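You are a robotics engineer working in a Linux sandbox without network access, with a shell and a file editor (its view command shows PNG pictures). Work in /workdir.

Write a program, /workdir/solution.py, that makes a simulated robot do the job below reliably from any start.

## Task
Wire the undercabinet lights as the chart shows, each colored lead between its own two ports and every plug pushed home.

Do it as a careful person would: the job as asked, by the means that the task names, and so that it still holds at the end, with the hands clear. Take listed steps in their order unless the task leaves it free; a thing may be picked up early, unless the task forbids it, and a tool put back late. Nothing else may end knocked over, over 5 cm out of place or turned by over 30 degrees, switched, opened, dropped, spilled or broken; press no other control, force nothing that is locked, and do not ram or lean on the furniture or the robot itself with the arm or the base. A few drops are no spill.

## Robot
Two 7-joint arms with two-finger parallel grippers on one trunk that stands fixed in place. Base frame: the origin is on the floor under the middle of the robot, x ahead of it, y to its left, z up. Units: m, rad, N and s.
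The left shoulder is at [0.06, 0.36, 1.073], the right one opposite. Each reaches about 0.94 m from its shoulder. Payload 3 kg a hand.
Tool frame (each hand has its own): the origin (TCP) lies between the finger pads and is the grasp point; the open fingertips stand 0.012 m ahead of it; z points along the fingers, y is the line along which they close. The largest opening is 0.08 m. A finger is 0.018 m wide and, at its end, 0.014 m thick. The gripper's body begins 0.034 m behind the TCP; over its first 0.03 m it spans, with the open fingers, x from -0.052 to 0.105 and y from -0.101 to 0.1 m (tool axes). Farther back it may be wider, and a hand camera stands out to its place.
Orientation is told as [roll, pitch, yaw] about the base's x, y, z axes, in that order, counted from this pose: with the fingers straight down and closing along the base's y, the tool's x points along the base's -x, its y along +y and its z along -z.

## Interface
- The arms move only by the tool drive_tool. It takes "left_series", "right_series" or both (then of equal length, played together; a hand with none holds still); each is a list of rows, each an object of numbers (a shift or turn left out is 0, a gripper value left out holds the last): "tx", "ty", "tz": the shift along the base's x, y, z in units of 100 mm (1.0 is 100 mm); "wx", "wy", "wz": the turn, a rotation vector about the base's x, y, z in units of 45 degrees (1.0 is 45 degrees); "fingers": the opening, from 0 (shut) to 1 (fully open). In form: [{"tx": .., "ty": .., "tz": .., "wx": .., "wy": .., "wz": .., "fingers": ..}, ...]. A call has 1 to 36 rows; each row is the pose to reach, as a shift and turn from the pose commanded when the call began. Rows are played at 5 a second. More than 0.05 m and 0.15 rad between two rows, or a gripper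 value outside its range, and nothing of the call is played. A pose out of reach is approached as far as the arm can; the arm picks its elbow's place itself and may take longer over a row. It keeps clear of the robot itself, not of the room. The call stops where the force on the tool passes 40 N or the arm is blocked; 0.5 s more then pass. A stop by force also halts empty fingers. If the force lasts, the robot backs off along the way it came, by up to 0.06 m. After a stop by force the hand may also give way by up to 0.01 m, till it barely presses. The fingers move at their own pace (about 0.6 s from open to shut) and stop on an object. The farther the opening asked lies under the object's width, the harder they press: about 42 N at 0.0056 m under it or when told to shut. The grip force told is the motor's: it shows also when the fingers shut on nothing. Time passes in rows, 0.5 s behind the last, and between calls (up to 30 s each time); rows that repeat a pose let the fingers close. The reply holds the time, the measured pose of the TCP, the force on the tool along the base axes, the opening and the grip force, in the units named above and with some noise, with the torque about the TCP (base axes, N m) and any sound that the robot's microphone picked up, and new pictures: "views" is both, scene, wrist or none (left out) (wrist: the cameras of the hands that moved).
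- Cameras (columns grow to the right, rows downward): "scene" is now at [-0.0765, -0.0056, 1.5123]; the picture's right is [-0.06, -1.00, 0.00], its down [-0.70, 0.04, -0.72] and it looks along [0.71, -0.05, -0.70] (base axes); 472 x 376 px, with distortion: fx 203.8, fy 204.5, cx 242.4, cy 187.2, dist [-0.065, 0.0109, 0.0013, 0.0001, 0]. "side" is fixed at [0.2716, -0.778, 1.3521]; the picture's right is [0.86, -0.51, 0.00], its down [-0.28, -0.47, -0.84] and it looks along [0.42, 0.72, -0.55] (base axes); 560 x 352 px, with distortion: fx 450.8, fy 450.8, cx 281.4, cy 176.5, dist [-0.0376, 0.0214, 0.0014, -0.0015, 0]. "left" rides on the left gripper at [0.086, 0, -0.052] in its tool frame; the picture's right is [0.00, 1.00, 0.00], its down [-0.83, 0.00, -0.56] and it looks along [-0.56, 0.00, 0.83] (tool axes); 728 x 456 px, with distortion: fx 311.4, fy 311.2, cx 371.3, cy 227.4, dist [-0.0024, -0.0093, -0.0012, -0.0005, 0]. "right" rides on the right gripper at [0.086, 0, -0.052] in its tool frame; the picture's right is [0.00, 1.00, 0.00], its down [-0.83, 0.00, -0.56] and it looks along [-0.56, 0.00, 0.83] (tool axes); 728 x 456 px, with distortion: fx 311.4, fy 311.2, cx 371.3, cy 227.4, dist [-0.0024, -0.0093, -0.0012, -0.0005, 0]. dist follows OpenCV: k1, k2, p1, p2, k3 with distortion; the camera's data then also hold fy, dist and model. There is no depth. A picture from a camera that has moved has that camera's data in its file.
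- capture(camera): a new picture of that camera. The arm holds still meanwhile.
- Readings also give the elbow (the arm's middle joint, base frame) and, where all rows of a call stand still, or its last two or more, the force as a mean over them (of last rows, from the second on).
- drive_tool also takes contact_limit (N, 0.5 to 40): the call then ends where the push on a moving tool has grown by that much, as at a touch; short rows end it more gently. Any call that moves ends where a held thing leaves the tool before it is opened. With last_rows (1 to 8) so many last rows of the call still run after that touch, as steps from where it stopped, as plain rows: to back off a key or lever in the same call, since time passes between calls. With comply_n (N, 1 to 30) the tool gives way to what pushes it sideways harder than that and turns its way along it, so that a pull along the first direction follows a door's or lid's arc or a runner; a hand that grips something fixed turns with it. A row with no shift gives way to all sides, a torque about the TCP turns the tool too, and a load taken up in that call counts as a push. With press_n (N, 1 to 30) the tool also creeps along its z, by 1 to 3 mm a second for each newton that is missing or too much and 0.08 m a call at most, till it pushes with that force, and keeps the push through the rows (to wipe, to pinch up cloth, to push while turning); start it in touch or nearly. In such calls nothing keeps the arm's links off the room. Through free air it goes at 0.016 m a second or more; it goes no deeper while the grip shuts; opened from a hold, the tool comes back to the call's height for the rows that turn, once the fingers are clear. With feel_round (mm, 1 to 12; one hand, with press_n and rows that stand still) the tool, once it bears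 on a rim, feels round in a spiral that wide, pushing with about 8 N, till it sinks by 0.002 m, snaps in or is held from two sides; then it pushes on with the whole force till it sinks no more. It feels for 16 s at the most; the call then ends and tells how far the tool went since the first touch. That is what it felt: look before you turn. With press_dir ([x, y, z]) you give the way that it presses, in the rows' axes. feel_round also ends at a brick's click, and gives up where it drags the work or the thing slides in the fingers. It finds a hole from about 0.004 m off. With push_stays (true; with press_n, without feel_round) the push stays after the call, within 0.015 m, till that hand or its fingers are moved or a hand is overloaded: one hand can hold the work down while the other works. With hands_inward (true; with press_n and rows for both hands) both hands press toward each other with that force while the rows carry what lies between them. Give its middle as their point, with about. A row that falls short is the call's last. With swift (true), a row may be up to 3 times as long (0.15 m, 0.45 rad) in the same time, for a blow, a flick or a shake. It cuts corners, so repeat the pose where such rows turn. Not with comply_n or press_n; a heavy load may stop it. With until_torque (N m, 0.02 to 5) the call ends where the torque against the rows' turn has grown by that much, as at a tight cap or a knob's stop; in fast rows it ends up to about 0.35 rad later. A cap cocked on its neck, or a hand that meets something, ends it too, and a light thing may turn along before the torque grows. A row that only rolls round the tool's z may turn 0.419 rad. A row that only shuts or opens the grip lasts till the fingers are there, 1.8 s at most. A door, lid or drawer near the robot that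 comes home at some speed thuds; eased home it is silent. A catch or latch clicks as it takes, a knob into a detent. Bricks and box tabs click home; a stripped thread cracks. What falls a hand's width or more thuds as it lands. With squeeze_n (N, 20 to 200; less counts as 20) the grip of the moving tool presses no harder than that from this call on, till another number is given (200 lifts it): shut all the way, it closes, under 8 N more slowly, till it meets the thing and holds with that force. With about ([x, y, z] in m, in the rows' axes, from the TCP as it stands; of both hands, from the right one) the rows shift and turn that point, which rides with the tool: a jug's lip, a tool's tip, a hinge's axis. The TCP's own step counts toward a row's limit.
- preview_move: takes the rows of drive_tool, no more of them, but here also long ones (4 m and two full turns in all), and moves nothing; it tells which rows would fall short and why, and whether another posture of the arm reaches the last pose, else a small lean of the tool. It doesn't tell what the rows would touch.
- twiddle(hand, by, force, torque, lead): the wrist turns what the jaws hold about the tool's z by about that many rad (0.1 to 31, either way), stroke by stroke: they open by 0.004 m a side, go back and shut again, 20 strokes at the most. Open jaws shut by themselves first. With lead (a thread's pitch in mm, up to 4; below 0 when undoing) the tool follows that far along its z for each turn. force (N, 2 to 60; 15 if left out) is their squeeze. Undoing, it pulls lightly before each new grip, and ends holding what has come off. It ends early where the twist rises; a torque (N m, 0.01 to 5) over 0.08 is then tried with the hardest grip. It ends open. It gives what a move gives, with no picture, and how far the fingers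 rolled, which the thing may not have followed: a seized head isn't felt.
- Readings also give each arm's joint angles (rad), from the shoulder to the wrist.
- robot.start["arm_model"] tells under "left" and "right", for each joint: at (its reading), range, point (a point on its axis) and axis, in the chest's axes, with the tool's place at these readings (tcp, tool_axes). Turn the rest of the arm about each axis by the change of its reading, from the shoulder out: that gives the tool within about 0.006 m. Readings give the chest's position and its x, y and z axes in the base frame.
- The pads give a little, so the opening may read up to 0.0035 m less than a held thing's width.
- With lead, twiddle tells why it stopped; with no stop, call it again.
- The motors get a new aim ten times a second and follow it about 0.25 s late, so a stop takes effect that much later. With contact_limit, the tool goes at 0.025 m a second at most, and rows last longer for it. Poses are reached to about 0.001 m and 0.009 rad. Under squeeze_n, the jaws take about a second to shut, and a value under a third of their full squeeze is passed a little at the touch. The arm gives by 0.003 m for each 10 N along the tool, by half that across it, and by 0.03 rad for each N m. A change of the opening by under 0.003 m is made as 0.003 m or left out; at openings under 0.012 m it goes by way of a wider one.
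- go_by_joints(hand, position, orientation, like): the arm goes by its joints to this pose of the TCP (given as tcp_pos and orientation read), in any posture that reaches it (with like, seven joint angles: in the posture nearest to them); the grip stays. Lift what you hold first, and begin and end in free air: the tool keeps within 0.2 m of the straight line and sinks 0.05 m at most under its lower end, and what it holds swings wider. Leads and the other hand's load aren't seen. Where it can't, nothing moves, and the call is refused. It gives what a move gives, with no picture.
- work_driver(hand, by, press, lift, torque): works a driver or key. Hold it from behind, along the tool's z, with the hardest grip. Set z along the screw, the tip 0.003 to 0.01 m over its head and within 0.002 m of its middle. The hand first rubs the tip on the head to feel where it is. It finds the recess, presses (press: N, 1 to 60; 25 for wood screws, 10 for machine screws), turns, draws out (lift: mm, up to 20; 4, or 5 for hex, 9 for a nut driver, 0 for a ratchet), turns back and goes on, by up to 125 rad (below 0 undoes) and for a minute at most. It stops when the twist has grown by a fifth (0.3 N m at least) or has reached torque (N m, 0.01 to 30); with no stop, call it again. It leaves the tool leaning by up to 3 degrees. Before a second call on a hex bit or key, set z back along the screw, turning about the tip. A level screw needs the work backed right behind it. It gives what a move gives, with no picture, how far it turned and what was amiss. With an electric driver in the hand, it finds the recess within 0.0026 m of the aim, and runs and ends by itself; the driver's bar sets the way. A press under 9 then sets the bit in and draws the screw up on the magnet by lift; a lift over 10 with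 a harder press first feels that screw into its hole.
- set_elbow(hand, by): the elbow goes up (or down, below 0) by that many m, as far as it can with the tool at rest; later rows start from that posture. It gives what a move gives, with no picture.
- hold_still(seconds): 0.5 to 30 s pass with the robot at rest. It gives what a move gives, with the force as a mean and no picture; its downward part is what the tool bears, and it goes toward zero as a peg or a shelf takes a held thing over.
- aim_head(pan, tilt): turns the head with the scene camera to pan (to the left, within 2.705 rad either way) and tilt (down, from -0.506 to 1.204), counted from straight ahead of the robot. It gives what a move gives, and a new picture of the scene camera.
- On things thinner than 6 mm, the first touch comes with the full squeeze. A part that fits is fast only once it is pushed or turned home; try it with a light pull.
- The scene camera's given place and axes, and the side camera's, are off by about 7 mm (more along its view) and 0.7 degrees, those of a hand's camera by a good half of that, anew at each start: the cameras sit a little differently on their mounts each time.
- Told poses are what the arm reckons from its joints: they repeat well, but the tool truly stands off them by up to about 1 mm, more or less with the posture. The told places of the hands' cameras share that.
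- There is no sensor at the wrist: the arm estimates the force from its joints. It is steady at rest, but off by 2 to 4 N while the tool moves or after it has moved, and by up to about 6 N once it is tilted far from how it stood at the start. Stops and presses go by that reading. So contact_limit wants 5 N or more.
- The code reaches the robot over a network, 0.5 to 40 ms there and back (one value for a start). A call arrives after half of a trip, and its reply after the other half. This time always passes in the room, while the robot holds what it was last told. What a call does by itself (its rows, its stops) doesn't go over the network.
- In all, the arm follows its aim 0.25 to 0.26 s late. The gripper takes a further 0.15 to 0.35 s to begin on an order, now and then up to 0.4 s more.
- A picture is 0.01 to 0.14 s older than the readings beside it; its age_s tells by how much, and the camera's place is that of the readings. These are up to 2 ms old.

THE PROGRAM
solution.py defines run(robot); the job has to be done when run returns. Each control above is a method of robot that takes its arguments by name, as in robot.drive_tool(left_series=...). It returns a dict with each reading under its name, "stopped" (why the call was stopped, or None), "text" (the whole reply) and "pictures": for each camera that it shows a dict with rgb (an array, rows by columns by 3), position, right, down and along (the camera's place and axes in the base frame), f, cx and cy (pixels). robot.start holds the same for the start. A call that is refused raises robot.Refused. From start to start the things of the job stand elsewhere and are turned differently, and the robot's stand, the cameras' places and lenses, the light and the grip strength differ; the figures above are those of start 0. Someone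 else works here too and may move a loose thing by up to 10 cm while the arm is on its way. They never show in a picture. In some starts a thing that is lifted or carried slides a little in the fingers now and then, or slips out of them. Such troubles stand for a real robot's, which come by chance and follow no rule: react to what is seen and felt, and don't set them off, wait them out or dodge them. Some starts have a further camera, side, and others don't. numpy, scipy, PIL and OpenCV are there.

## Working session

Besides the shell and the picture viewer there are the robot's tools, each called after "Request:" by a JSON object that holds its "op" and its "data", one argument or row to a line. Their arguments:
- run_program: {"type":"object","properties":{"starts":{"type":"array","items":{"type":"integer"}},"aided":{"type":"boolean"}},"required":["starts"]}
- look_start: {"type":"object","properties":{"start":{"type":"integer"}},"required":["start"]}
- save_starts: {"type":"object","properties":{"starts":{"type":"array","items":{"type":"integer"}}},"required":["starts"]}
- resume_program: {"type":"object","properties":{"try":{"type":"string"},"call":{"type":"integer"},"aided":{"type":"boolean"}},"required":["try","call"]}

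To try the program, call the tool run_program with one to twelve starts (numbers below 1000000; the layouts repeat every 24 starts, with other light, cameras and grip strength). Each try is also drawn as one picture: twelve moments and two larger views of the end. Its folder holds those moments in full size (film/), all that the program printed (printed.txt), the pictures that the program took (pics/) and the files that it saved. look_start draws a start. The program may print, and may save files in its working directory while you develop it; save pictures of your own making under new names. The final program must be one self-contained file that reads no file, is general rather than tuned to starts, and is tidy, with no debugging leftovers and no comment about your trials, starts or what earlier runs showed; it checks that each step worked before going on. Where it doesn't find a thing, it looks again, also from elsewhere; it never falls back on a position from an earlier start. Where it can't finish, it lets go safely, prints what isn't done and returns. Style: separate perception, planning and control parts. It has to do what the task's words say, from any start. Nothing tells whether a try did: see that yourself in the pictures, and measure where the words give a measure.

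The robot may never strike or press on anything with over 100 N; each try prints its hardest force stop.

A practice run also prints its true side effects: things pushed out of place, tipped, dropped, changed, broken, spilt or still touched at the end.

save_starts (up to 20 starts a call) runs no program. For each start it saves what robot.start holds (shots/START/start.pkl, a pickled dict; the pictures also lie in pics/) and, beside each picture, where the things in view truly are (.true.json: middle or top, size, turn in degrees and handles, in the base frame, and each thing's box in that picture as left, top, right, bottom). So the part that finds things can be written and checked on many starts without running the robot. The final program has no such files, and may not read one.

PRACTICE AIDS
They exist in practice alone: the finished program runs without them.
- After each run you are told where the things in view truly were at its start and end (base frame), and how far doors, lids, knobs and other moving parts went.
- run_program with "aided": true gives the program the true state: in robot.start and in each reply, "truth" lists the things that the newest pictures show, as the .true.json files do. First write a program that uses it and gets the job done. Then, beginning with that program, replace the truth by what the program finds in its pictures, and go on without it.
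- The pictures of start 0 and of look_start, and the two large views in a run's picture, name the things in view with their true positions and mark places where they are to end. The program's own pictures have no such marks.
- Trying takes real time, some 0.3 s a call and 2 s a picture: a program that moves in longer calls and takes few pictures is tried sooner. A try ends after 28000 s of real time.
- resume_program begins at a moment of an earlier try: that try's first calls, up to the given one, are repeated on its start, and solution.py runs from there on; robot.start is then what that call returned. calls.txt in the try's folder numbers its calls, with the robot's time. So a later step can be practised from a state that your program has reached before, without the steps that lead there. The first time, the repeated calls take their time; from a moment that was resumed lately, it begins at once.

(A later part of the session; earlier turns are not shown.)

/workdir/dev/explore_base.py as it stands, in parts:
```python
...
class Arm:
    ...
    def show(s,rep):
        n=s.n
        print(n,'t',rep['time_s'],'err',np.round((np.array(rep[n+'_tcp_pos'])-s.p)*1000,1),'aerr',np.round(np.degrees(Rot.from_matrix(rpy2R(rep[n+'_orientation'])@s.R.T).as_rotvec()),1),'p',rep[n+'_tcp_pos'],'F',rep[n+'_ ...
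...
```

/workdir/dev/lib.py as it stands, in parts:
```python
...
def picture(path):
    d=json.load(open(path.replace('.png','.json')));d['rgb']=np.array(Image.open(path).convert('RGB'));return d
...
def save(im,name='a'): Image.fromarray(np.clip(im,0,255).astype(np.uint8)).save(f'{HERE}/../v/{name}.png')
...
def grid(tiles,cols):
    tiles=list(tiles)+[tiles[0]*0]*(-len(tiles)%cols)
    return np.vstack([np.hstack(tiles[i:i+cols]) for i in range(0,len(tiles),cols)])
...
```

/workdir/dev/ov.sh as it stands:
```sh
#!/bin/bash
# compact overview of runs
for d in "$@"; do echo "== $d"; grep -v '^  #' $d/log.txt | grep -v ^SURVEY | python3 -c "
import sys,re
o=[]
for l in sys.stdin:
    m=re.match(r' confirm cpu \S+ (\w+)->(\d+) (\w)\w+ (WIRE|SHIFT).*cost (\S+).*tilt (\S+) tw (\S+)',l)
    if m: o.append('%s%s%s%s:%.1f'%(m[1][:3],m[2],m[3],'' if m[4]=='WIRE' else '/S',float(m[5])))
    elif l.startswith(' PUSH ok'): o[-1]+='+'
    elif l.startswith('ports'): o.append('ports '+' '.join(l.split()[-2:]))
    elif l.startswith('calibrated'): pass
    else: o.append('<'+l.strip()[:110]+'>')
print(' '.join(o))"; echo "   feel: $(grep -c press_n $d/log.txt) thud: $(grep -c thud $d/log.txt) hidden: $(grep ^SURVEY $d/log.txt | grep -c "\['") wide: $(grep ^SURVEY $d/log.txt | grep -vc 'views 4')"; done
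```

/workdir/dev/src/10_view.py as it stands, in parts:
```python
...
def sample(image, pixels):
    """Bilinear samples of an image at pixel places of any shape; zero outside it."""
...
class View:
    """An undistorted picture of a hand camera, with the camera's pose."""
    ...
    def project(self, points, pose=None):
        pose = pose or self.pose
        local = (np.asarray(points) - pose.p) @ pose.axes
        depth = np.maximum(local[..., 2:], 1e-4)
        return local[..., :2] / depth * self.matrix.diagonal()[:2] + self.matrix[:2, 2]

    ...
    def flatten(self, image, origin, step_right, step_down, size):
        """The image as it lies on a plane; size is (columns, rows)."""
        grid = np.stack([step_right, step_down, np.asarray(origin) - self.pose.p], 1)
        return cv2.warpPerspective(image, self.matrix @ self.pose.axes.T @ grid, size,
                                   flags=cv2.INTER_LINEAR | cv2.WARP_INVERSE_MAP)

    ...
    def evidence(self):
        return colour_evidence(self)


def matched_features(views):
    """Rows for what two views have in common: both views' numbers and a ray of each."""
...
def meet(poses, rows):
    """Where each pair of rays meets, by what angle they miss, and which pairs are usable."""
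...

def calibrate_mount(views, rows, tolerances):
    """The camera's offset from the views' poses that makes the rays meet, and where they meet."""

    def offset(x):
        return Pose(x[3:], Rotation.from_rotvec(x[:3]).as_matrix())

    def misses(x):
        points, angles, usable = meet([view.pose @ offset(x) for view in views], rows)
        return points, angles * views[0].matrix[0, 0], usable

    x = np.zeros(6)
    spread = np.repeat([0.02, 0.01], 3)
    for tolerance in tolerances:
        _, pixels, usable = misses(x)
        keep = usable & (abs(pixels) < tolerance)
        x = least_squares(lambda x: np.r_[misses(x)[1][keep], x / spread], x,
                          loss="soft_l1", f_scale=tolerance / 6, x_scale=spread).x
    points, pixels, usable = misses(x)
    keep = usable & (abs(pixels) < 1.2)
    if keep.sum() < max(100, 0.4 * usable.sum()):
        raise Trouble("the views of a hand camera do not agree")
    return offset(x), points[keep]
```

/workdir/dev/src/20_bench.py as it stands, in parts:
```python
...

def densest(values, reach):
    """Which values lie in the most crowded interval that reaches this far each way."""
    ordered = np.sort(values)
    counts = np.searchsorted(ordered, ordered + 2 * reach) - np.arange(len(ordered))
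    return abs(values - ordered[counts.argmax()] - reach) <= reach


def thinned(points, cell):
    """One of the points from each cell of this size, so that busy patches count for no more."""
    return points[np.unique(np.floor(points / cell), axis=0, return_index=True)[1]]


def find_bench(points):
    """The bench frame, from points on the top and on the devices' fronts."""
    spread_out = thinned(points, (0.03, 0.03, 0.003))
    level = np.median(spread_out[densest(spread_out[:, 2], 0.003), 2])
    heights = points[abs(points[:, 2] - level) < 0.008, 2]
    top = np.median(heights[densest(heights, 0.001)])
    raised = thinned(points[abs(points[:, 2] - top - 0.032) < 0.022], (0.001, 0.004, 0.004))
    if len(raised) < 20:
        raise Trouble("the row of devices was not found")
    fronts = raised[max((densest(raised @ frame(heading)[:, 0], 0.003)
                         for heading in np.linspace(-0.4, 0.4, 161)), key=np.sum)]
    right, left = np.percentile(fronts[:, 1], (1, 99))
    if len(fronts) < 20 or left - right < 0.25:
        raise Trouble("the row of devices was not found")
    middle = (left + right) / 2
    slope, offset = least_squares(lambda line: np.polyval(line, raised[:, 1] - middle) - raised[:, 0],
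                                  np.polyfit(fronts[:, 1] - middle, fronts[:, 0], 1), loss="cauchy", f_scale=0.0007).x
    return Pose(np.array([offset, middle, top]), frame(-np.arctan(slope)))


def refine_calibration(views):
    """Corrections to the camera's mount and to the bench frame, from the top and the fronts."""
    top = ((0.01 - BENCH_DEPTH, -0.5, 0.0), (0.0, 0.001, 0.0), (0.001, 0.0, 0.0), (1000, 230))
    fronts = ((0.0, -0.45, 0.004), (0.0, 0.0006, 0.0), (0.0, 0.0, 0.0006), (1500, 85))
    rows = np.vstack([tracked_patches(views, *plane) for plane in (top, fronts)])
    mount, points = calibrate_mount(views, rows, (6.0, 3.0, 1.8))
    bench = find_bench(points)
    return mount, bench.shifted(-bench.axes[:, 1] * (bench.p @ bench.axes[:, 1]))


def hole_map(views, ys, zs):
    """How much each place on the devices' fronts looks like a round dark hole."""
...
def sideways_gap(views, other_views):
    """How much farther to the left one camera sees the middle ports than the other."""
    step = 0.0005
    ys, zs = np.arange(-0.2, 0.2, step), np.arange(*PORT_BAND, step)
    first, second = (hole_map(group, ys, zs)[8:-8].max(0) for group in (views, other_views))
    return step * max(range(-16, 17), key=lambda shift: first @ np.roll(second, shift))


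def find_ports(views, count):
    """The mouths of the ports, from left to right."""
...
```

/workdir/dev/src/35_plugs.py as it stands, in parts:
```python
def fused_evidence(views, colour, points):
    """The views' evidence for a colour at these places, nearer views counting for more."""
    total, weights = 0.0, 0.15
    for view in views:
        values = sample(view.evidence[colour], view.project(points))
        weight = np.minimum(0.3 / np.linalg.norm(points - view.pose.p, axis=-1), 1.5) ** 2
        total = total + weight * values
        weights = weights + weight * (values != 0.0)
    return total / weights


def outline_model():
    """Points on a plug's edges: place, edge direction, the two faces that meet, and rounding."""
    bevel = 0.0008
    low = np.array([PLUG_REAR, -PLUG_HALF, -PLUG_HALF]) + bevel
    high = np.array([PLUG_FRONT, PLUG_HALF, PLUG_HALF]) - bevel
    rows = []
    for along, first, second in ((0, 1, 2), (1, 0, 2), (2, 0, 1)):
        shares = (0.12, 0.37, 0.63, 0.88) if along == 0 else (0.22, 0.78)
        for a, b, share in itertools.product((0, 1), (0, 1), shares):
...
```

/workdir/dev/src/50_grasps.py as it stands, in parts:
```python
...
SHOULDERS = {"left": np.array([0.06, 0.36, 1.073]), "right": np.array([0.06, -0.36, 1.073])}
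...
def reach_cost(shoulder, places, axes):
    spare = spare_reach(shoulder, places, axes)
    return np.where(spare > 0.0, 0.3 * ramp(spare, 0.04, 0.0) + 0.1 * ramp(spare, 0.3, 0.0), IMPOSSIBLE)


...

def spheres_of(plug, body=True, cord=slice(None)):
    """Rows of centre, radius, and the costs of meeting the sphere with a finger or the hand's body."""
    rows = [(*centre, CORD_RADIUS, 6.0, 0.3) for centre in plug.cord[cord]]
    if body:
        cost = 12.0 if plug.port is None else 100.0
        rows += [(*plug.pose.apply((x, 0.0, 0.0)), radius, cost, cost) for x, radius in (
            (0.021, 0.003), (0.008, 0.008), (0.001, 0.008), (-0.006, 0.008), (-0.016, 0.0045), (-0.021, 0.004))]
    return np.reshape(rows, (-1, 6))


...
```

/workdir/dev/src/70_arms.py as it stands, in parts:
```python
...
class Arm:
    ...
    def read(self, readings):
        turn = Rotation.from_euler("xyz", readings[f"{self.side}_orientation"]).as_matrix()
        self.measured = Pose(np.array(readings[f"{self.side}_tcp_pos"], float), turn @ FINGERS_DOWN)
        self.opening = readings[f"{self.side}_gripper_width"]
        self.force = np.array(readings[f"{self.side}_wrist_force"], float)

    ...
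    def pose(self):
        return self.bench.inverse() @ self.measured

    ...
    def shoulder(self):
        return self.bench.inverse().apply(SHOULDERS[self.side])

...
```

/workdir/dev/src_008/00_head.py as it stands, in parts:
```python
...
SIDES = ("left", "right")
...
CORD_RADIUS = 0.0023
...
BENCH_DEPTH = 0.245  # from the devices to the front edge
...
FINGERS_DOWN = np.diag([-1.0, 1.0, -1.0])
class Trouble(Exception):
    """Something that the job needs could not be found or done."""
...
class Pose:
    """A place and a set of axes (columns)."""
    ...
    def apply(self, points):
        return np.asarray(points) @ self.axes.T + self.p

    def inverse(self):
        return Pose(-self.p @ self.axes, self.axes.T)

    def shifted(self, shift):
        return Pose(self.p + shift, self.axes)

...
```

```bash
cd /workdir/dev; ./ov.sh ../runs/009_start{13,3,5}; grep -n -E '^  #(19[0-9]|20[0-9]) |SURVEY 1[0-9]|confirm' ../runs/009_start13/log.txt | tail -34 | cut -c1-260; cat seq.py
```

```text
== ../runs/009_start13
ports 0.0345 ryrykbkbgwwg gre8r:0.5+ blu5r:0.4+ bla6r:0.3+ red2l:1.7+ yel3l:0.6+ yel1l:0.4 <PIN -2.3>+ gre11r:1.1+ whi10r:0.8 <PUSH FAILED [-18.0, -264.3, 32.2] h-0 r0> whi10r:1.3+ whi9r/S:4.8 blu7r:2.5+ whi9r/S:3.9 whi9r:0.3+ bla4r/S:5.5 bla4r:0.7+ red0l/S:6.1 red0l:2.9 <PIN -4.3>+ <INSPECT [0.8, 1.3, -0.8, 0.1, -0.6, -0.2, -1.5, -0.8, -1.8, -1.5, -1.9, -1.2]> <END 419.7>
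   feel: 3 thud: 0 hidden: 0 wide: 0
== ../runs/009_start3
<!! find_ports Trouble the ports could not all be made out> ports 0.0323 ryrykbkbgwwg blu5r:0.4 <PIN -4.8>+ whi10r:0.4 <PIN 2.2>+ red2l:0.5 <PIN 6.3> <PUSH FAILED [-23.1, 180.3, 37.7] h-0 r0> bla6r:0.4 <PIN -4.8>+ yel3l:0.7+ whi9r:0.8+ gre8r:0.5 <PIN -3.3>+ yel1l:0.8+ red0l:0.4+ gre11r:1.0+ red2l/S:4.0 red2l/S:3.3 red2l:1.8 <PIN -3.4>+ blu7r:2.5 <PIN -3.8>+ bla4r/S:2.9 bla4r:1.1 <PIN -5.0>+ <INSPECT [0.3, 1.9, 0.8, -0.2, -0.7, -0.8, -1.6, -1.2, -1.2, -0.6, -1.1, -1.0]> <END 421.0>
   feel: 8 thud: 0 hidden: 0 wide: 0
== ../runs/009_start5
<!! find_ports Trouble the ports could not all be made out> ports 0.0348 ryrykbkbgwwg red0l:0.3+ red2l:0.3+ yel1l:0.3+ whi9r:0.3+ gre8r:0.3+ blu5l:0.5+ yel3l:0.3+ bla4l:0.3+ gre11r:0.7+ bla6l:1.0+ blu7r/S:4.0 blu7r:0.5+ whi10r/S:7.6 whi9r/S:3.9 whi9r:0.4 <PIN -1.5>+ whi10r:6.8 <!! take Setback something kept the fingers from coming down> whi10r/S:7.1 whi10r:3.9 <PIN 3.0>+ <INSPECT [0.5, 0.4, 0.4, -0.2, -1.2, -0.7, -1.7, -1.8, -2.5, -2.0, -2.2, -1.3]> <END 415.0>
   feel: 2 thud: 0 hidden: 3 wide: 1
170:SURVEY 10 cpu 1.6 views 4 plugs 12  filled [1, 2, 3, 5, 6, 8, 10, 11] blue->7 right WIRE cost 2.46 plug [-110.3, 16.4, 6.8] h-4 r-0 open 27 tilt 12 tw 0 grip [-3.8, 0.0, 13.0]
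173: confirm cpu 0.1 blue->7 right WIRE cost 2.53 plug [-110.3, 16.0, 6.9] h-4 r-0 open 27 tilt 12 tw 0 grip [-3.8, -0.0, 13.0]
185:SURVEY 11 cpu 1.4 views 4 plugs 12  filled [1, 2, 3, 5, 6, 7, 8, 10, 11] white->9 right SHIFT [-155.0, -153.7, 11.2] h-0 r8 cost 4.22 plug [-32.5, -153.7, 10.2] h66 r8 open 24 tilt 4 tw -20 grip [-65.3, 15.4, 18.2]
188: confirm cpu 0.2 white->9 right SHIFT [-170.0, -184.1, 10.9] h-0 r8 cost 3.94 plug [-32.7, -154.1, 9.9] h66 r8 open 24 tilt 7 tw -20 grip [-53.9, 16.5, 19.6]
198:SURVEY 12 cpu 0.8 views 4 plugs 12  filled [1, 2, 3, 5, 6, 7, 8, 10, 11] white->9 right WIRE cost 0.30 plug [-214.5, -126.0, 7.0] h77 r-0 open 27 tilt 12 tw 0 grip [-1.8, 0.0, 8.3]
201: confirm cpu 0.1 white->9 right WIRE cost 0.30 plug [-214.5, -126.1, 7.0] h78 r-0 open 27 tilt 12 tw 0 grip [-1.8, -0.0, 8.3]
213:SURVEY 13 cpu 1.2 views 4 plugs 12  filled [1, 2, 3, 5, 6, 7, 8, 9, 10, 11] black->4 right SHIFT [-125.0, 74.1, 7.8] h25 r-0 cost 5.50 plug [-65.1, 14.1, 6.8] h11 r-0 open 18 tilt 4 tw 0 grip [-55.7, -115.0, 18.8]
216: confirm cpu 0.2 black->4 right SHIFT [-125.0, 73.6, 7.8] h25 r-0 cost 5.55 plug [-64.9, 13.6, 6.8] h10 r-0 open 18 tilt 4 tw 0 grip [-57.4, -113.9, 19.2]
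226:SURVEY 14 cpu 1.0 views 4 plugs 12  filled [1, 2, 3, 5, 6, 7, 8, 9, 10, 11] black->4 right WIRE cost 0.67 plug [-126.0, 87.7, 6.9] h63 r0 open 27 tilt 18 tw 0 grip [-4.2, 0.0, 10.3]
229: confirm cpu 0.1 black->4 right WIRE cost 0.67 plug [-126.1, 87.3, 6.9] h63 r-0 open 27 tilt 18 tw 0 grip [-4.2, 0.0, 10.3]
235:  #190 drive_tool t 362.3 [('r', 4)] {'contact_limit': 33.0} ([0.7792, 0.0003, 0.783], [-31.0, -8.0, 7.0], 0.0131)  ['heard: snap']
237:  #191 drive_tool t 363.7 [('r', 2)]  ([0.7792, 0.0003, 0.783], [2.0, 2.0, 0.0], 0.0241)  
238:  #192 drive_tool t 364.8 [('r', 3)]  ([0.7562, -0.0, 0.8553], [1.0, 1.0, -2.0], 0.0241)  
239:  #193 drive_tool t 367.5 [('l', 10), ('r', 10)] {'views': 'wrist'}  
240:  #194 drive_tool t 369.0 [('l', 4), ('r', 4)] {'views': 'wrist'}  
241:SURVEY 15 cpu 1.0 views 4 plugs 12  filled [1, 2, 3, 4, 5, 6, 7, 8, 9, 10, 11] red->0 left SHIFT [-170.0, 251.2, 12.7] h-60 r-17 cost 6.40 plug [-50.9, 101.2, 11.7] h-71 r-17 open 18 tilt 35 tw 0 grip [-86.8, -74.8, 50.3]
242:  #195 drive_tool t 372.3 [('r', 9), ('l', 9)]   
243:  #196 capture t 372.3 [] {'camera': 'left'}  
244: confirm cpu 0.3 red->0 left SHIFT [-185.0, 251.3, 12.4] h-60 r-22 cost 6.12 plug [-50.9, 101.3, 11.4] h-68 r-22 open 21 tilt 33 tw 10 grip [-94.7, -70.4, 42.5]
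245:  #197 drive_tool t 374.0 [('l', 4)]  ([0.7129, 0.123, 0.8111], [-0.0, 2.0, 0.0], 0.0212)  
246:  #198 drive_tool t 375.9 [('l', 7)] {'contact_limit': 10.0} ([0.7192, 0.1194, 0.7776], [0.0, 1.0, 1.0], 0.0212)  
247:  #199 drive_tool t 377.1 [('l', 1)]  ([0.7193, 0.1193, 0.7778], [0.0, 1.0, 1.0], 0.0023)  
248:  #200 drive_tool t 380.3 [('l', 11)]  ([0.6212, 0.2125, 0.8321], [13.0, -10.0, -4.0], 0.0023) stopped in row 9 (left hand): the force on the tool passed its limit at 55 N (the readings are from after the stop); the commanded pose is now the measured one 
249:  #201 drive_tool t 381.5 [('l', 19)] {'contact_limit': 8.0} ([0.621, 0.2122, 0.8284], [12.0, -8.0, -4.0], 0.0023) stopped in row 4 (left hand): the force on the tool changed by as much as was asked; the commanded pose now lies on the row's line, as far al
250:  #202 drive_tool t 382.7 [('l', 2)]  ([0.6211, 0.2133, 0.8295], [12.0, -8.0, -4.0], 0.0244)  
251:  #203 drive_tool t 384.4 [('l', 2)]  ([0.6243, 0.2079, 0.8584], [13.0, -8.0, -8.0], 0.0244) stopped in row 2 (left hand): the force on the tool passed its limit at 47 N (the readings are from after the stop); the commanded pose is now the measured one 
252:  #204 drive_tool t 386.5 [('l', 7), ('r', 7)] {'views': 'wrist'}  
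253:  #205 drive_tool t 388.7 [('l', 4), ('r', 4)] {'views': 'wrist'}  
254:SURVEY 16 cpu 1.0 views 4 plugs 12  filled [1, 2, 3, 4, 5, 6, 7, 8, 9, 10, 11] red->0 left WIRE cost 3.62 plug [-128.8, 172.5, 5.9] h-77 r-7 open 30 tilt 24 tw -10 grip [-2.8, 0.0, 14.9]
255:  #206 drive_tool t 393.8 [('r', 14), ('l', 14)]   
256:  #207 capture t 393.8 [] {'camera': 'left'}  
257: confirm cpu 0.1 red->0 left WIRE cost 2.94 plug [-130.8, 173.0, 8.4] h-78 r-7 open 30 tilt 24 tw -10 grip [-3.3, -0.0, 13.1]
258:  #208 drive_tool t 394.8 [('l', 1)]  ([0.6691, 0.089, 0.7975], [-0.0, 1.0, -1.0], 0.0302)  
259:  #209 drive_tool t 396.7 [('l', 7)] {'contact_limit': 10.0} ([0.67, 0.0788, 0.7644], [-0.0, 1.0, -1.0], 0.0302)  
from lib import *
# seq.py run first last : per errand: survey view near the errand, top view, hover, line-up
R=Run(sys.argv[1]);S=R.of('survey');rows=[]
for n in map(int,sys.argv[2:]):
    i,e=S[n];j=S[n+1][0] if n+1<len(S) else len(R.L);rest={x['kind']:x for x in R.L[i+1:j]}
    E=R.errand(rest['confirm']['errand'] if 'confirm' in rest else e['errand']) if e['errand'] else None
    c=E.plug.pose.p[1] if E else 0
    top=topview([R.plug(p) for p in e['plugs']],R.ports,E,1100)[:330];x0=int(np.clip((0.5-c)*1100-240,0,620));top=top[:,x0:x0+480].copy()
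    cv2.putText(top,str(n),(5,320),0,0.8,(255,255,255),2)
    V=[R.view(v) for v in e['views'][:2]];v=min(V,key=lambda v:abs(v.pose.p[1]-c))
    u=int(np.clip(v.project([-0.08,c,0])[0]-240,0,248))
    t=[top,v.rgb[:330,u:u+480][::-1,::-1]]
    for k,sl in (('hover',np.s_[40:370,130:610]),('line',np.s_[120:450,210:530])):
        t.append(R.view(rest[k]['view']).rgb[sl][::-1,::-1] if k in rest else np.zeros((456,728,3),np.uint8)[sl])
    rows.append(np.hstack(t))
save(np.vstack(rows))
```

```bash
cd /workdir/dev; python3 seq.py 009_start13 13 15 16
```

```text
(no output)
```

View /workdir/v/a.png

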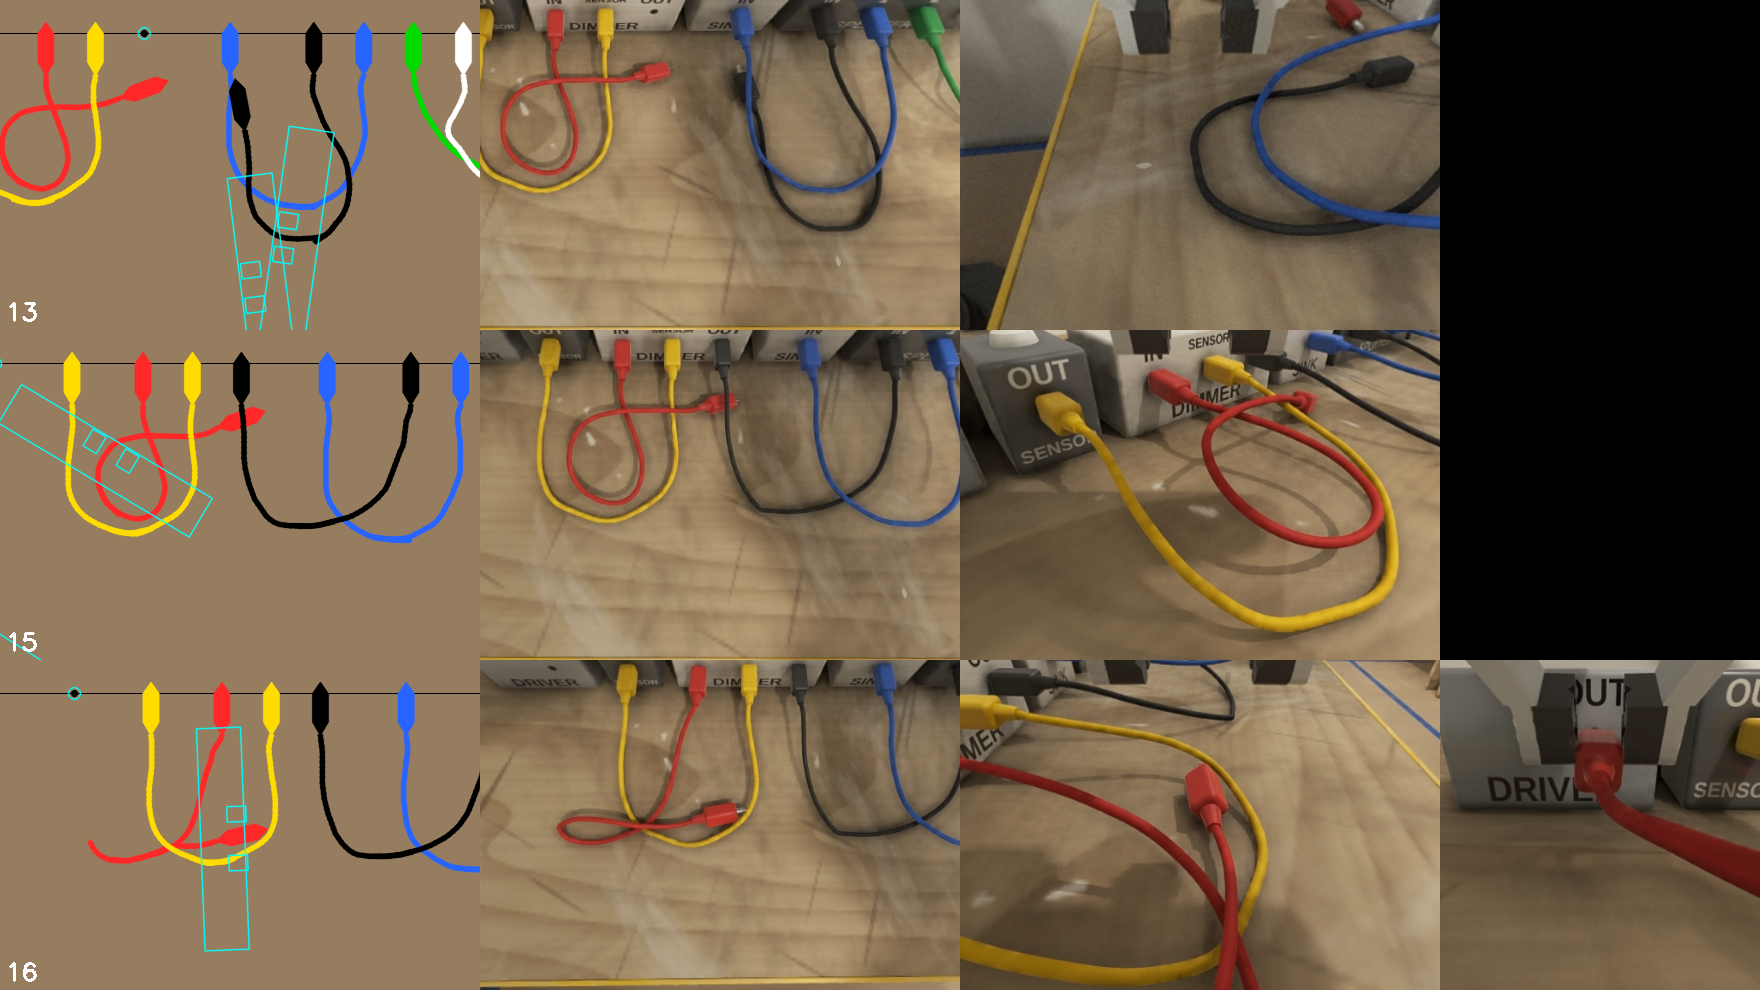

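```bash
cd /workdir/dev; rm -rf src_009; cp -r src src_009; python3 - <<'EOF'
import re
def sub(f,a,b,n=1):
    s=open(f).read(); assert s.count(a)>=1,(f,a); open(f,'w').write(s.replace(a,b) if n==0 else s.replace(a,b,n))
# ---- calibration
sub('src/10_view.py','''def calibrate_mount(views, rows, tolerances):
    """The camera's offset from the views' poses that makes the rays meet, and where they meet."""
''','''def densest(values, reach):
    """Which values lie in the most crowded interval that reaches this far each way."""
    ordered = np.sort(values)
    counts = np.searchsorted(ordered, ordered + 2 * reach) - np.arange(len(ordered))
    return abs(values - ordered[counts.argmax()] - reach) <= reach


def on_bench_top(points, usable):
    """The numbers of the points in the most crowded level near the bench top."""
    near = np.flatnonzero(usable & (abs(points[:, 2]) < 0.012) & (points[:, 0] < -0.01))
    if len(near) < 30:
        raise Trouble("too little of the bench top was seen")
    return near[densest(points[near, 2], 0.0012)]


def calibrate_mount(views, rows, tolerances, top_known=False):
    """The camera's offset from the views' poses that makes the rays meet, and where they meet.

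    If the height of the bench top is known, the rays to the top must also meet on it.
    """
''')
sub('src/10_view.py','''    x = np.zeros(6)
    spread = np.repeat([0.02, 0.01], 3)
    for tolerance in tolerances:
        _, pixels, usable = misses(x)
        keep = usable & (abs(pixels) < tolerance)
        x = least_squares(lambda x: np.r_[misses(x)[1][keep], x / spread], x,
                          loss="soft_l1", f_scale=tolerance / 6, x_scale=spread).x
''','''    def residuals(x, keep, level):
        points, pixels, _ = misses(x)
        return np.r_[pixels[keep], points[level, 2] / 0.001, x / spread]

    x = np.zeros(6)
    spread = np.repeat([0.02, 0.01], 3)
    for tolerance in tolerances:
        points, pixels, usable = misses(x)
        keep = usable & (abs(pixels) < tolerance)
        level = on_bench_top(points, keep) if top_known else []
        x = least_squares(residuals, x, args=(keep, level), loss="soft_l1", f_scale=tolerance / 6, x_scale=spread).x
''')
sub('src/20_bench.py','''def densest(values, reach):
    """Which values lie in the most crowded interval that reaches this far each way."""
    ordered = np.sort(values)
    counts = np.searchsorted(ordered, ordered + 2 * reach) - np.arange(len(ordered))
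    return abs(values - ordered[counts.argmax()] - reach) <= reach


''','')
sub('src/20_bench.py','''def find_bench(points):
    """The bench frame, from points on the top and on the devices' fronts."""
    spread_out = thinned(points, (0.03, 0.03, 0.003))
    level = np.median(spread_out[densest(spread_out[:, 2], 0.003), 2])
    heights = points[abs(points[:, 2] - level) < 0.008, 2]
    top = np.median(heights[densest(heights, 0.001)])
    raised''','''def rough_top(points):
    """The height of the widest level that these points lie on."""
    heights = thinned(points, (0.03, 0.03, 0.003))[:, 2]
    return np.median(heights[densest(heights, 0.003)])


def find_bench(points, top):
    """The bench frame, from the height of the top and from points on the devices' fronts."""
    raised''')
sub('src/20_bench.py','''    mount, points = calibrate_mount(views, rows, (6.0, 3.0, 1.8))
    bench = find_bench(points)
''','''    mount, points = calibrate_mount(views, rows, (6.0, 3.0, 1.8), top_known=True)
    bench = find_bench(points, 0.0)
''')
sub('src/30_colour.py','''    return total / weights

''','''    return total / weights


def share_of_leads(views, places):
    """How much of the bench top around each place the views show as leads, or do not show."""
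    around = [(x, y, CORD_RADIUS) for x, y in itertools.product(np.linspace(-0.027, 0.027, 19), repeat=2)]
    values = np.array([sample(np.max(list(view.evidence.values()), 0), view.project(places[:, None] + around))
                       for view in views])
    return (np.maximum(values, 0.0).mean((0, 2)) + 0.002) / ((values != 0.0).mean((0, 2)) + 0.002)

''')
sub('src/50_grasps.py','''def spheres_of(plug''','''def bare_places(views, shoulder):
    """Two places of the bench top, free of leads, that the hand on this shoulder can touch."""
    outward = np.sign(shoulder[1]) * np.arange(0.13, 0.4, 0.01)
    places = np.array(list(itertools.product(np.arange(0.04 - BENCH_DEPTH, -0.064, 0.01), outward, [0.0])))
    costs = share_of_leads(views, places) + 0.02 * (abs(places[:, 1]) + reach_cost(shoulder, places, FINGERS_DOWN))
    first = places[costs.argmin()]
    return first, places[(costs + (np.linalg.norm(places - first, axis=1) < 0.06)).argmin()]


def spheres_of(plug''')
EOF
cat > t24.py <<'EOF'
from lib import *
ims=[];tops=[]
ob=on_bench_top
def ob2(points,usable):
    r=ob(points,usable);z=points[usable&(points[:,0]<-0.01),2]*1000;H[0]=' '.join('%3d'%h for h in np.histogram(z,np.arange(-4.5,10.6,1))[0]);return r
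H=['']
for name in sys.argv[1:]:
  F={side:[picture(f) for f in sorted(glob.glob(f'../runs/{name}/pics/*{side}.png'))[:8]] for side in SIDES};M={};P=[]
  for side in SIDES:
    V=[View(p,0.08) for p in F[side][:5]];M[side],q=calibrate_mount(V,matched_features(V),(24.,9.,3.,1.8));P.append(q)
  P=np.vstack(P);B0=find_bench(P,rough_top(P));print(name,B0.p.round(4));A={}
  V=[View(p,0.08,M[side],B0.inverse()) for side in SIDES for p in F[side][1:5]]
  t=time.process_time();pl=[q for side in SIDES for q in bare_places(V,B0.inverse().apply(SHOULDERS[side]))];print('bare',np.round(pl,2)[:,:2].tolist(),round(time.process_time()-t,1))
  im=np.hstack([v.flatten(v.rgb,(0,y,0.003),(0,-.001,0),(-.001,0,0),(450,260)) for v,y in((V[0],.45),(V[4],0))])
  for q in pl: cv2.rectangle(im,(int(450-q[1]*1000-14),int(-q[0]*1000-9)),(int(450-q[1]*1000+14),int(-q[0]*1000+9)),(0,255,255),1)
  tops.append(im)
  calibrate_mount.__globals__['on_bench_top']=ob2
  for side in SIDES:
    B=Pose(np.r_[B0.p[:2],0.74],B0.axes);m=M[side]
    for k in range(2):
        dm,db=refine_calibration([View(p,0.08,m,B.inverse()) for p in F[side]]);m=m@dm;B=B@db
    print(H[0],(m.p*1000).round(1),np.degrees(Rotation.from_matrix(m.axes).as_rotvec()).round(2),(B.p*1000).round(1),round(np.degrees(B.heading),2))
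    A[side]=[View(p,0.08,m,B.inverse()) for p in F[side]]
  gap=sideways_gap(A['left'],A['right']);print('gap',gap)
  for side,s in zip(SIDES,(1,-1)):
    for v in A[side]: v.pose=v.pose.shifted((0,-s*gap/2,0))
  ys=np.arange(-0.2,0.2,0.0005);zs=np.arange(0.012,0.058,0.0005)
  print('row z',[round(1000*zs[hole_map(A[s],ys,zs)[:,:].max(1)[10:-10].argmax()+10],1) for s in SIDES])
  try: p=find_ports(A['left']+A['right'],12);print((1000*(p[:,1]-p[4,1])).round(1),p[0,2])
  except Trouble as e: print(e)
save(grid(tops,2))
EOF
python3 t24.py 009_start13 009_start2 009_start3 009_start5 008_start1 008_start12 008_start4 008_start13
```

```text
009_start13 [ 0.8005 -0.0935  0.7423]Traceback (most recent call last):
  File "<stdin>", line 75, in <module>
  File "<stdin>", line 3, in sub
AssertionError: ('src/30_colour.py', '    return total / weights\n\n')
Traceback (most recent call last):
  File "/workdir/dev/t24.py", line 13, in <module>
    t=time.process_time();pl=[q for side in SIDES for q in bare_places(V,B0.inverse().apply(SHOULDERS[side]))];print('bare',np.round(pl,2)[:,:2].tolist(),round(time.process_time()-t,1))
                                                           ^^^^^^^^^^^
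NameError: name 'bare_places' is not defined
```

View /workdir/v/a.png

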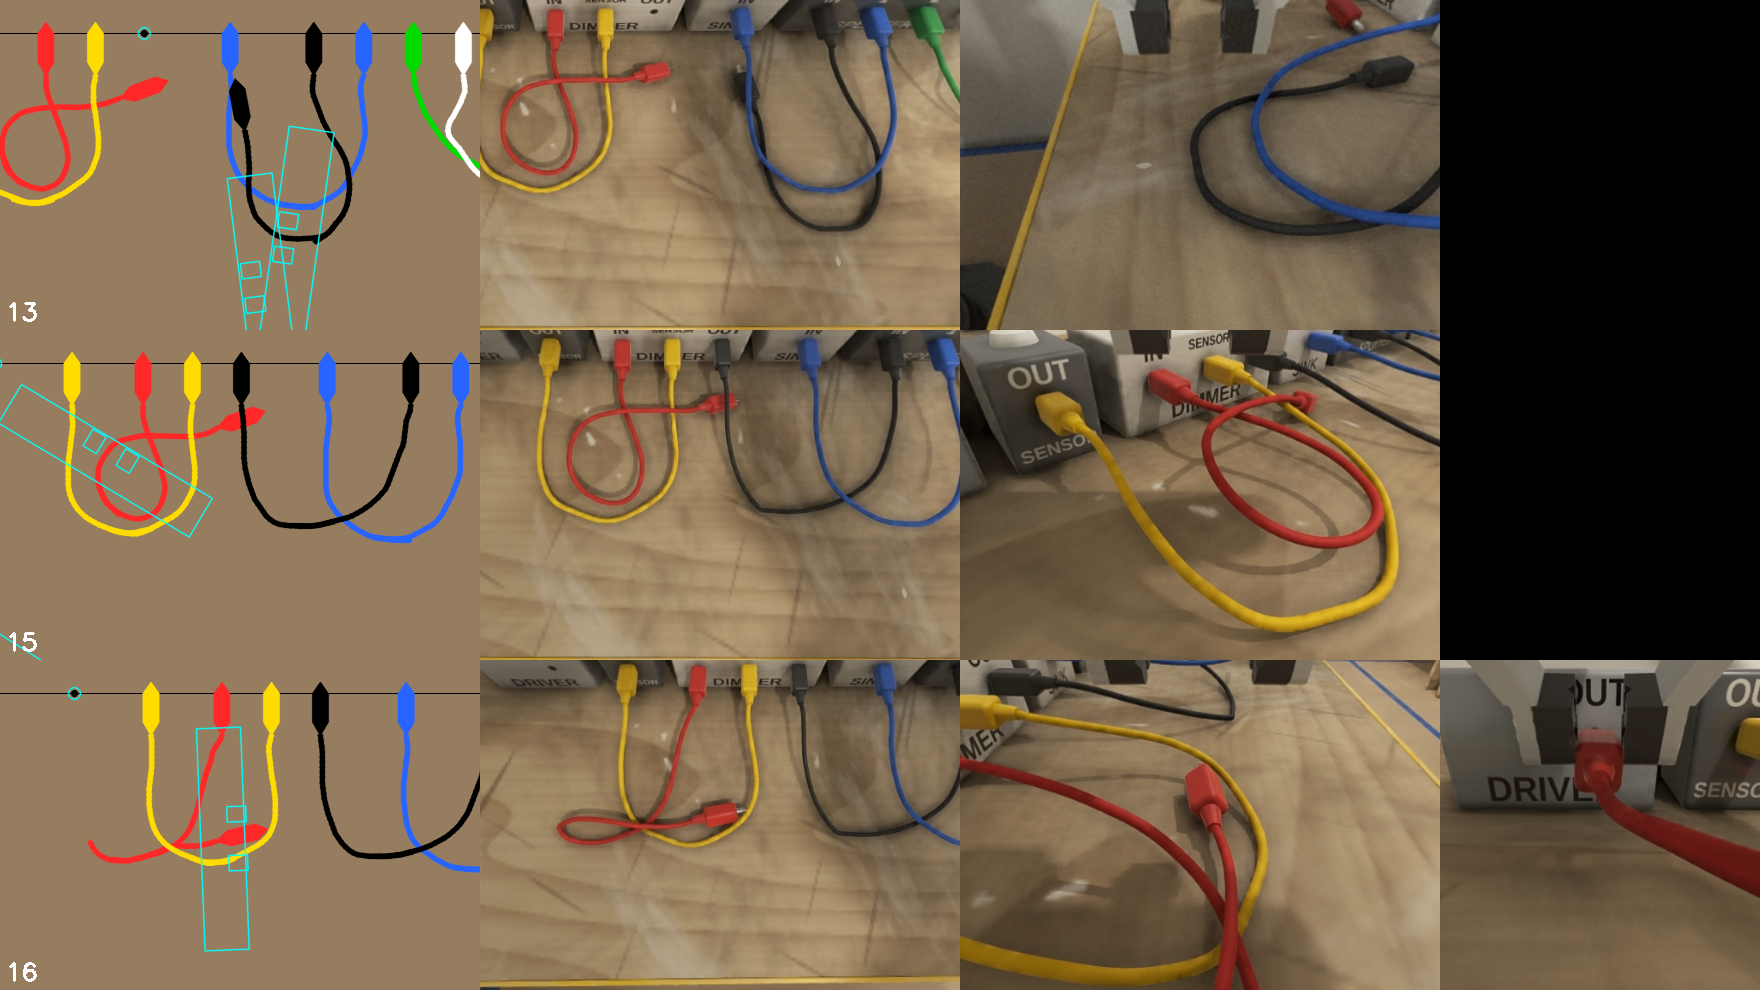

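```bash
cd /workdir/dev; cat > ed.py <<'EOF'
def sub(f,a,b,n=1):
    f='/workdir/dev/src/'+f;s=open(f).read(); assert s.count(a)>=1,(f,a); open(f,'w').write(s.replace(a,b) if n==0 else s.replace(a,b,n))
EOF
tail -c 300 src/30_colour.py; grep -n "return total / weights" src/*.py; python3 - <<'EOF'
from ed import sub
sub('35_plugs.py','''    return total / weights

''','''    return total / weights


def share_of_leads(views, places):
    """How much of the bench top around each place the views show as leads, or do not show."""
    around = [(x, y, CORD_RADIUS) for x, y in itertools.product(np.linspace(-0.027, 0.027, 19), repeat=2)]
    values = np.array([sample(np.max(list(view.evidence.values()), 0), view.project(places[:, None] + around))
                       for view in views])
    return (np.maximum(values, 0.0).mean((0, 2)) + 0.002) / ((values != 0.0).mean((0, 2)) + 0.002)

''')
sub('50_grasps.py','''def spheres_of(plug''','''def bare_places(views, shoulder):
    """Two places of the bench top, free of leads, that the hand on this shoulder can touch."""
    outward = np.sign(shoulder[1]) * np.arange(0.13, 0.4, 0.01)
    places = np.array(list(itertools.product(np.arange(0.04 - BENCH_DEPTH, -0.064, 0.01), outward, [0.0])))
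    costs = share_of_leads(views, places) + 0.02 * (abs(places[:, 1]) + reach_cost(shoulder, places, FINGERS_DOWN))
    first = places[costs.argmin()]
    return first, places[(costs + (np.linalg.norm(places - first, axis=1) < 0.06)).argmin()]


def spheres_of(plug''')
EOF
python3 t24.py 009_start13 009_start2 009_start3 009_start5 008_start1 008_start12 008_start4 008_start13
```

```text
), 0.7, 0.3))
    anything = np.maximum(others, shown["white"] * bench)
    return {colour: ((2 * value - 1 + 0.8 * np.maximum(anything - value, 0.0))
                     * (bench if colour in ("black", "white") else view.clear)).astype(np.float32)
            for colour, value in shown.items()}


src/35_plugs.py:9:    return total / weights
009_start13 [ 0.8005 -0.0935  0.7423]
bare [[-0.13, 0.13], [-0.19, 0.13], [-0.12, -0.13], [-0.18, -0.13]] 0.3
  1   3  16  79 187  87  23  31  20  23  27  23  31  35  22 [-0.8 -3.7  9.8] [-0.05  0.21  0.  ] [801.6 -93.5 740. ] 0.14
  4   6  31 105 242 121  83  87  60  38  36  34  31  34  27 [-1.2  0.5 -4.8] [-0.35  0.32  0.48] [800.1 -93.5 740. ] 0.01
gap -0.0025
row z [np.float64(35.0), np.float64(34.0)]
[ 226.   155.5   90.5   45.     0.   -78.  -154.  -199.5 -244.5 -290.
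 -365.5 -457. ] 0.03450000000000002
009_start2 [0.7998 0.0569 0.7426]
bare [[-0.09, 0.13], [-0.15, 0.13], [-0.06, -0.14], [-0.06, -0.2]] 0.3
  3   9  16 126 231 111  82  43  41  34  30  33  32  35  40 [ 1.3 -1.3 -5.6] [-0.1   0.19 -0.05] [799.3  56.9 740. ] -0.05
  8  16  33 111 121 101  63  54  45  44  48  36  42  27  32 [-0.9  0.9 -2.7] [ 0.06  0.29 -0.34] [799.5  56.9 740. ] 0.05
gap -0.0035
row z [np.float64(35.0), np.float64(34.5)]
[ 225.5  155.5   90.    45.     0.   -78.  -154.  -199.5 -244.5 -290.
 -366.  -457.5] 0.03450000000000002
009_start3 [ 0.7999 -0.1446  0.7393]
bare [[-0.15, 0.13], [-0.15, 0.22], [-0.08, -0.25], [-0.13, -0.17]] 0.3
  0   3  27 100 219  92  44  35  15  26   9  28  24  28  33 [ 0.9 -0.9 -0.7] [-0.22  0.2  -0.11] [ 800.3 -144.6  740. ] -0.02
  0   5  16  72 169  73  66  75  37  40  27  43  40  46  45 [-3.5  1.8 -0.2] [-0.14  0.15  0.58] [ 799.2 -144.6  740. ] -0.06
gap -0.004
row z [np.float64(35.0), np.float64(34.5)]
[ 225.5  155.    90.    45.     0.   -78.  -154.  -199.5 -244.5 -290.
 -365.5 -456.5] 0.03450000000000002
009_start5 [0.7994 0.045  0.7402]
bare [[-0.17, 0.13], [-0.06, 0.16], [-0.11, -0.15], [-0.17, -0.17]] 0.3
  1   5  17 131 301 131  70  36  15  20  23  17  19  32  27 [-2.2 -4.7  1.5] [-0.24 -0.07  0.18] [799.2  45.  740. ] 0.05
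  2   7  18 104 202  93  69  76  75  45  40  36  45  51  44 [ 1.1 -1.9 -2.9] [-0.09  0.57 -0.02] [801.  45. 740.] 0.02
gap 0.0015
row z [np.float64(34.5), np.float64(34.5)]
[ 225.5  155.5   90.    45.     0.   -78.  -153.  -198.5 -243.5 -288.5
 -364.  -455. ] 0.03450000000000002
008_start1 [ 0.7994 -0.1455  0.7386]
bare [[-0.17, 0.24], [-0.15, 0.38], [-0.17, -0.23], [-0.2, -0.31]] 0.3
  3  11  29 146 283 143  64  66  46  31  25  30  37  42  50 [-0.7  1.9 -4.7] [ 0.05 -0.13 -0.06] [ 800.8 -145.5  740. ] 0.04
  3   8  20 127 164 126 118  55  42  28  34  32  29  35  22 [-2.3 -1.   2.9] [-0.14  0.22 -0.28] [ 798.7 -145.5  740. ] 0.01
gap 0.0
row z [np.float64(34.5), np.float64(35.5)]
[ 225.5  155.5   90.    45.     0.   -77.5 -153.  -198.  -243.  -288.
 -364.  -455. ] 0.03475000000000002
008_start12 [ 0.8    -0.1785  0.7396]
bare [[-0.2, 0.28], [-0.2, 0.37], [-0.18, -0.18], [-0.08, -0.14]] 0.3
 10  26  44  97 315 110  69  54  35  22  16  16  13  21  16 [ 2.8  3.9 -2.6] [-0.28  0.52 -0.02] [ 799.9 -178.5  740. ] -0.01
  3   4  12 104 183  92  65  62  28  24  14  17  18  11  17 [-2.1  2.2  0.7] [-0.47  0.06 -0.44] [ 799.  -178.5  740. ] -0.11
gap 0.0
row z [np.float64(35.0), np.float64(33.5)]
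[ 226.   155.5   90.    45.     0.   -78.5 -154.  -199.  -244.5 -289.5
 -365.  -455.5] 0.034000000000000016
008_start4 [ 0.8001 -0.0035  0.7414]
bare [[-0.2, 0.17], [-0.19, 0.26], [-0.09, -0.13], [-0.15, -0.15]] 0.3
  4  10  32  88 304 155  59  38  27  15  21  28  27  29  19 [-4.3  1.8  2.3] [-0.4   0.19 -0.01] [799.6  -3.5 740. ] -0.07
  0   4  14  99 194 103  77  55  29  28  26  18   8  17  17 [2.7 1.7 2. ] [-0.04  0.35 -0.03] [798.7  -3.5 740. ] 0.2
gap -0.0035
row z [np.float64(34.5), np.float64(35.0)]
[ 225.   155.    90.    45.     0.   -77.5 -153.5 -198.5 -243.5 -289.
 -364.5 -456. ] 0.03475000000000002
008_start13 [ 0.8006 -0.0549  0.7406]
bare [[-0.2, 0.13], [-0.14, 0.13], [-0.09, -0.14], [-0.2, -0.16]] 0.3
  3   3   2  44 102  41  25  15   9  13  11  13   9  13   8 [-0.2 -3.2  9.2] [0.07 0.17 0.09] [801.1 -54.9 740. ] 0.12
  1   0   6  39  94  42  26  36  12  13   9  12   5   7   4 [-1.4  0.5 -5. ] [-0.38  0.37  0.48] [799.4 -54.9 740. ] 0.21
gap -0.0015
row z [np.float64(35.0), np.float64(35.0)]
[ 226.   155.5   90.5   45.     0.   -78.  -153.  -198.5 -243.5 -288.5
 -364.5 -456. ] 0.03500000000000002
```

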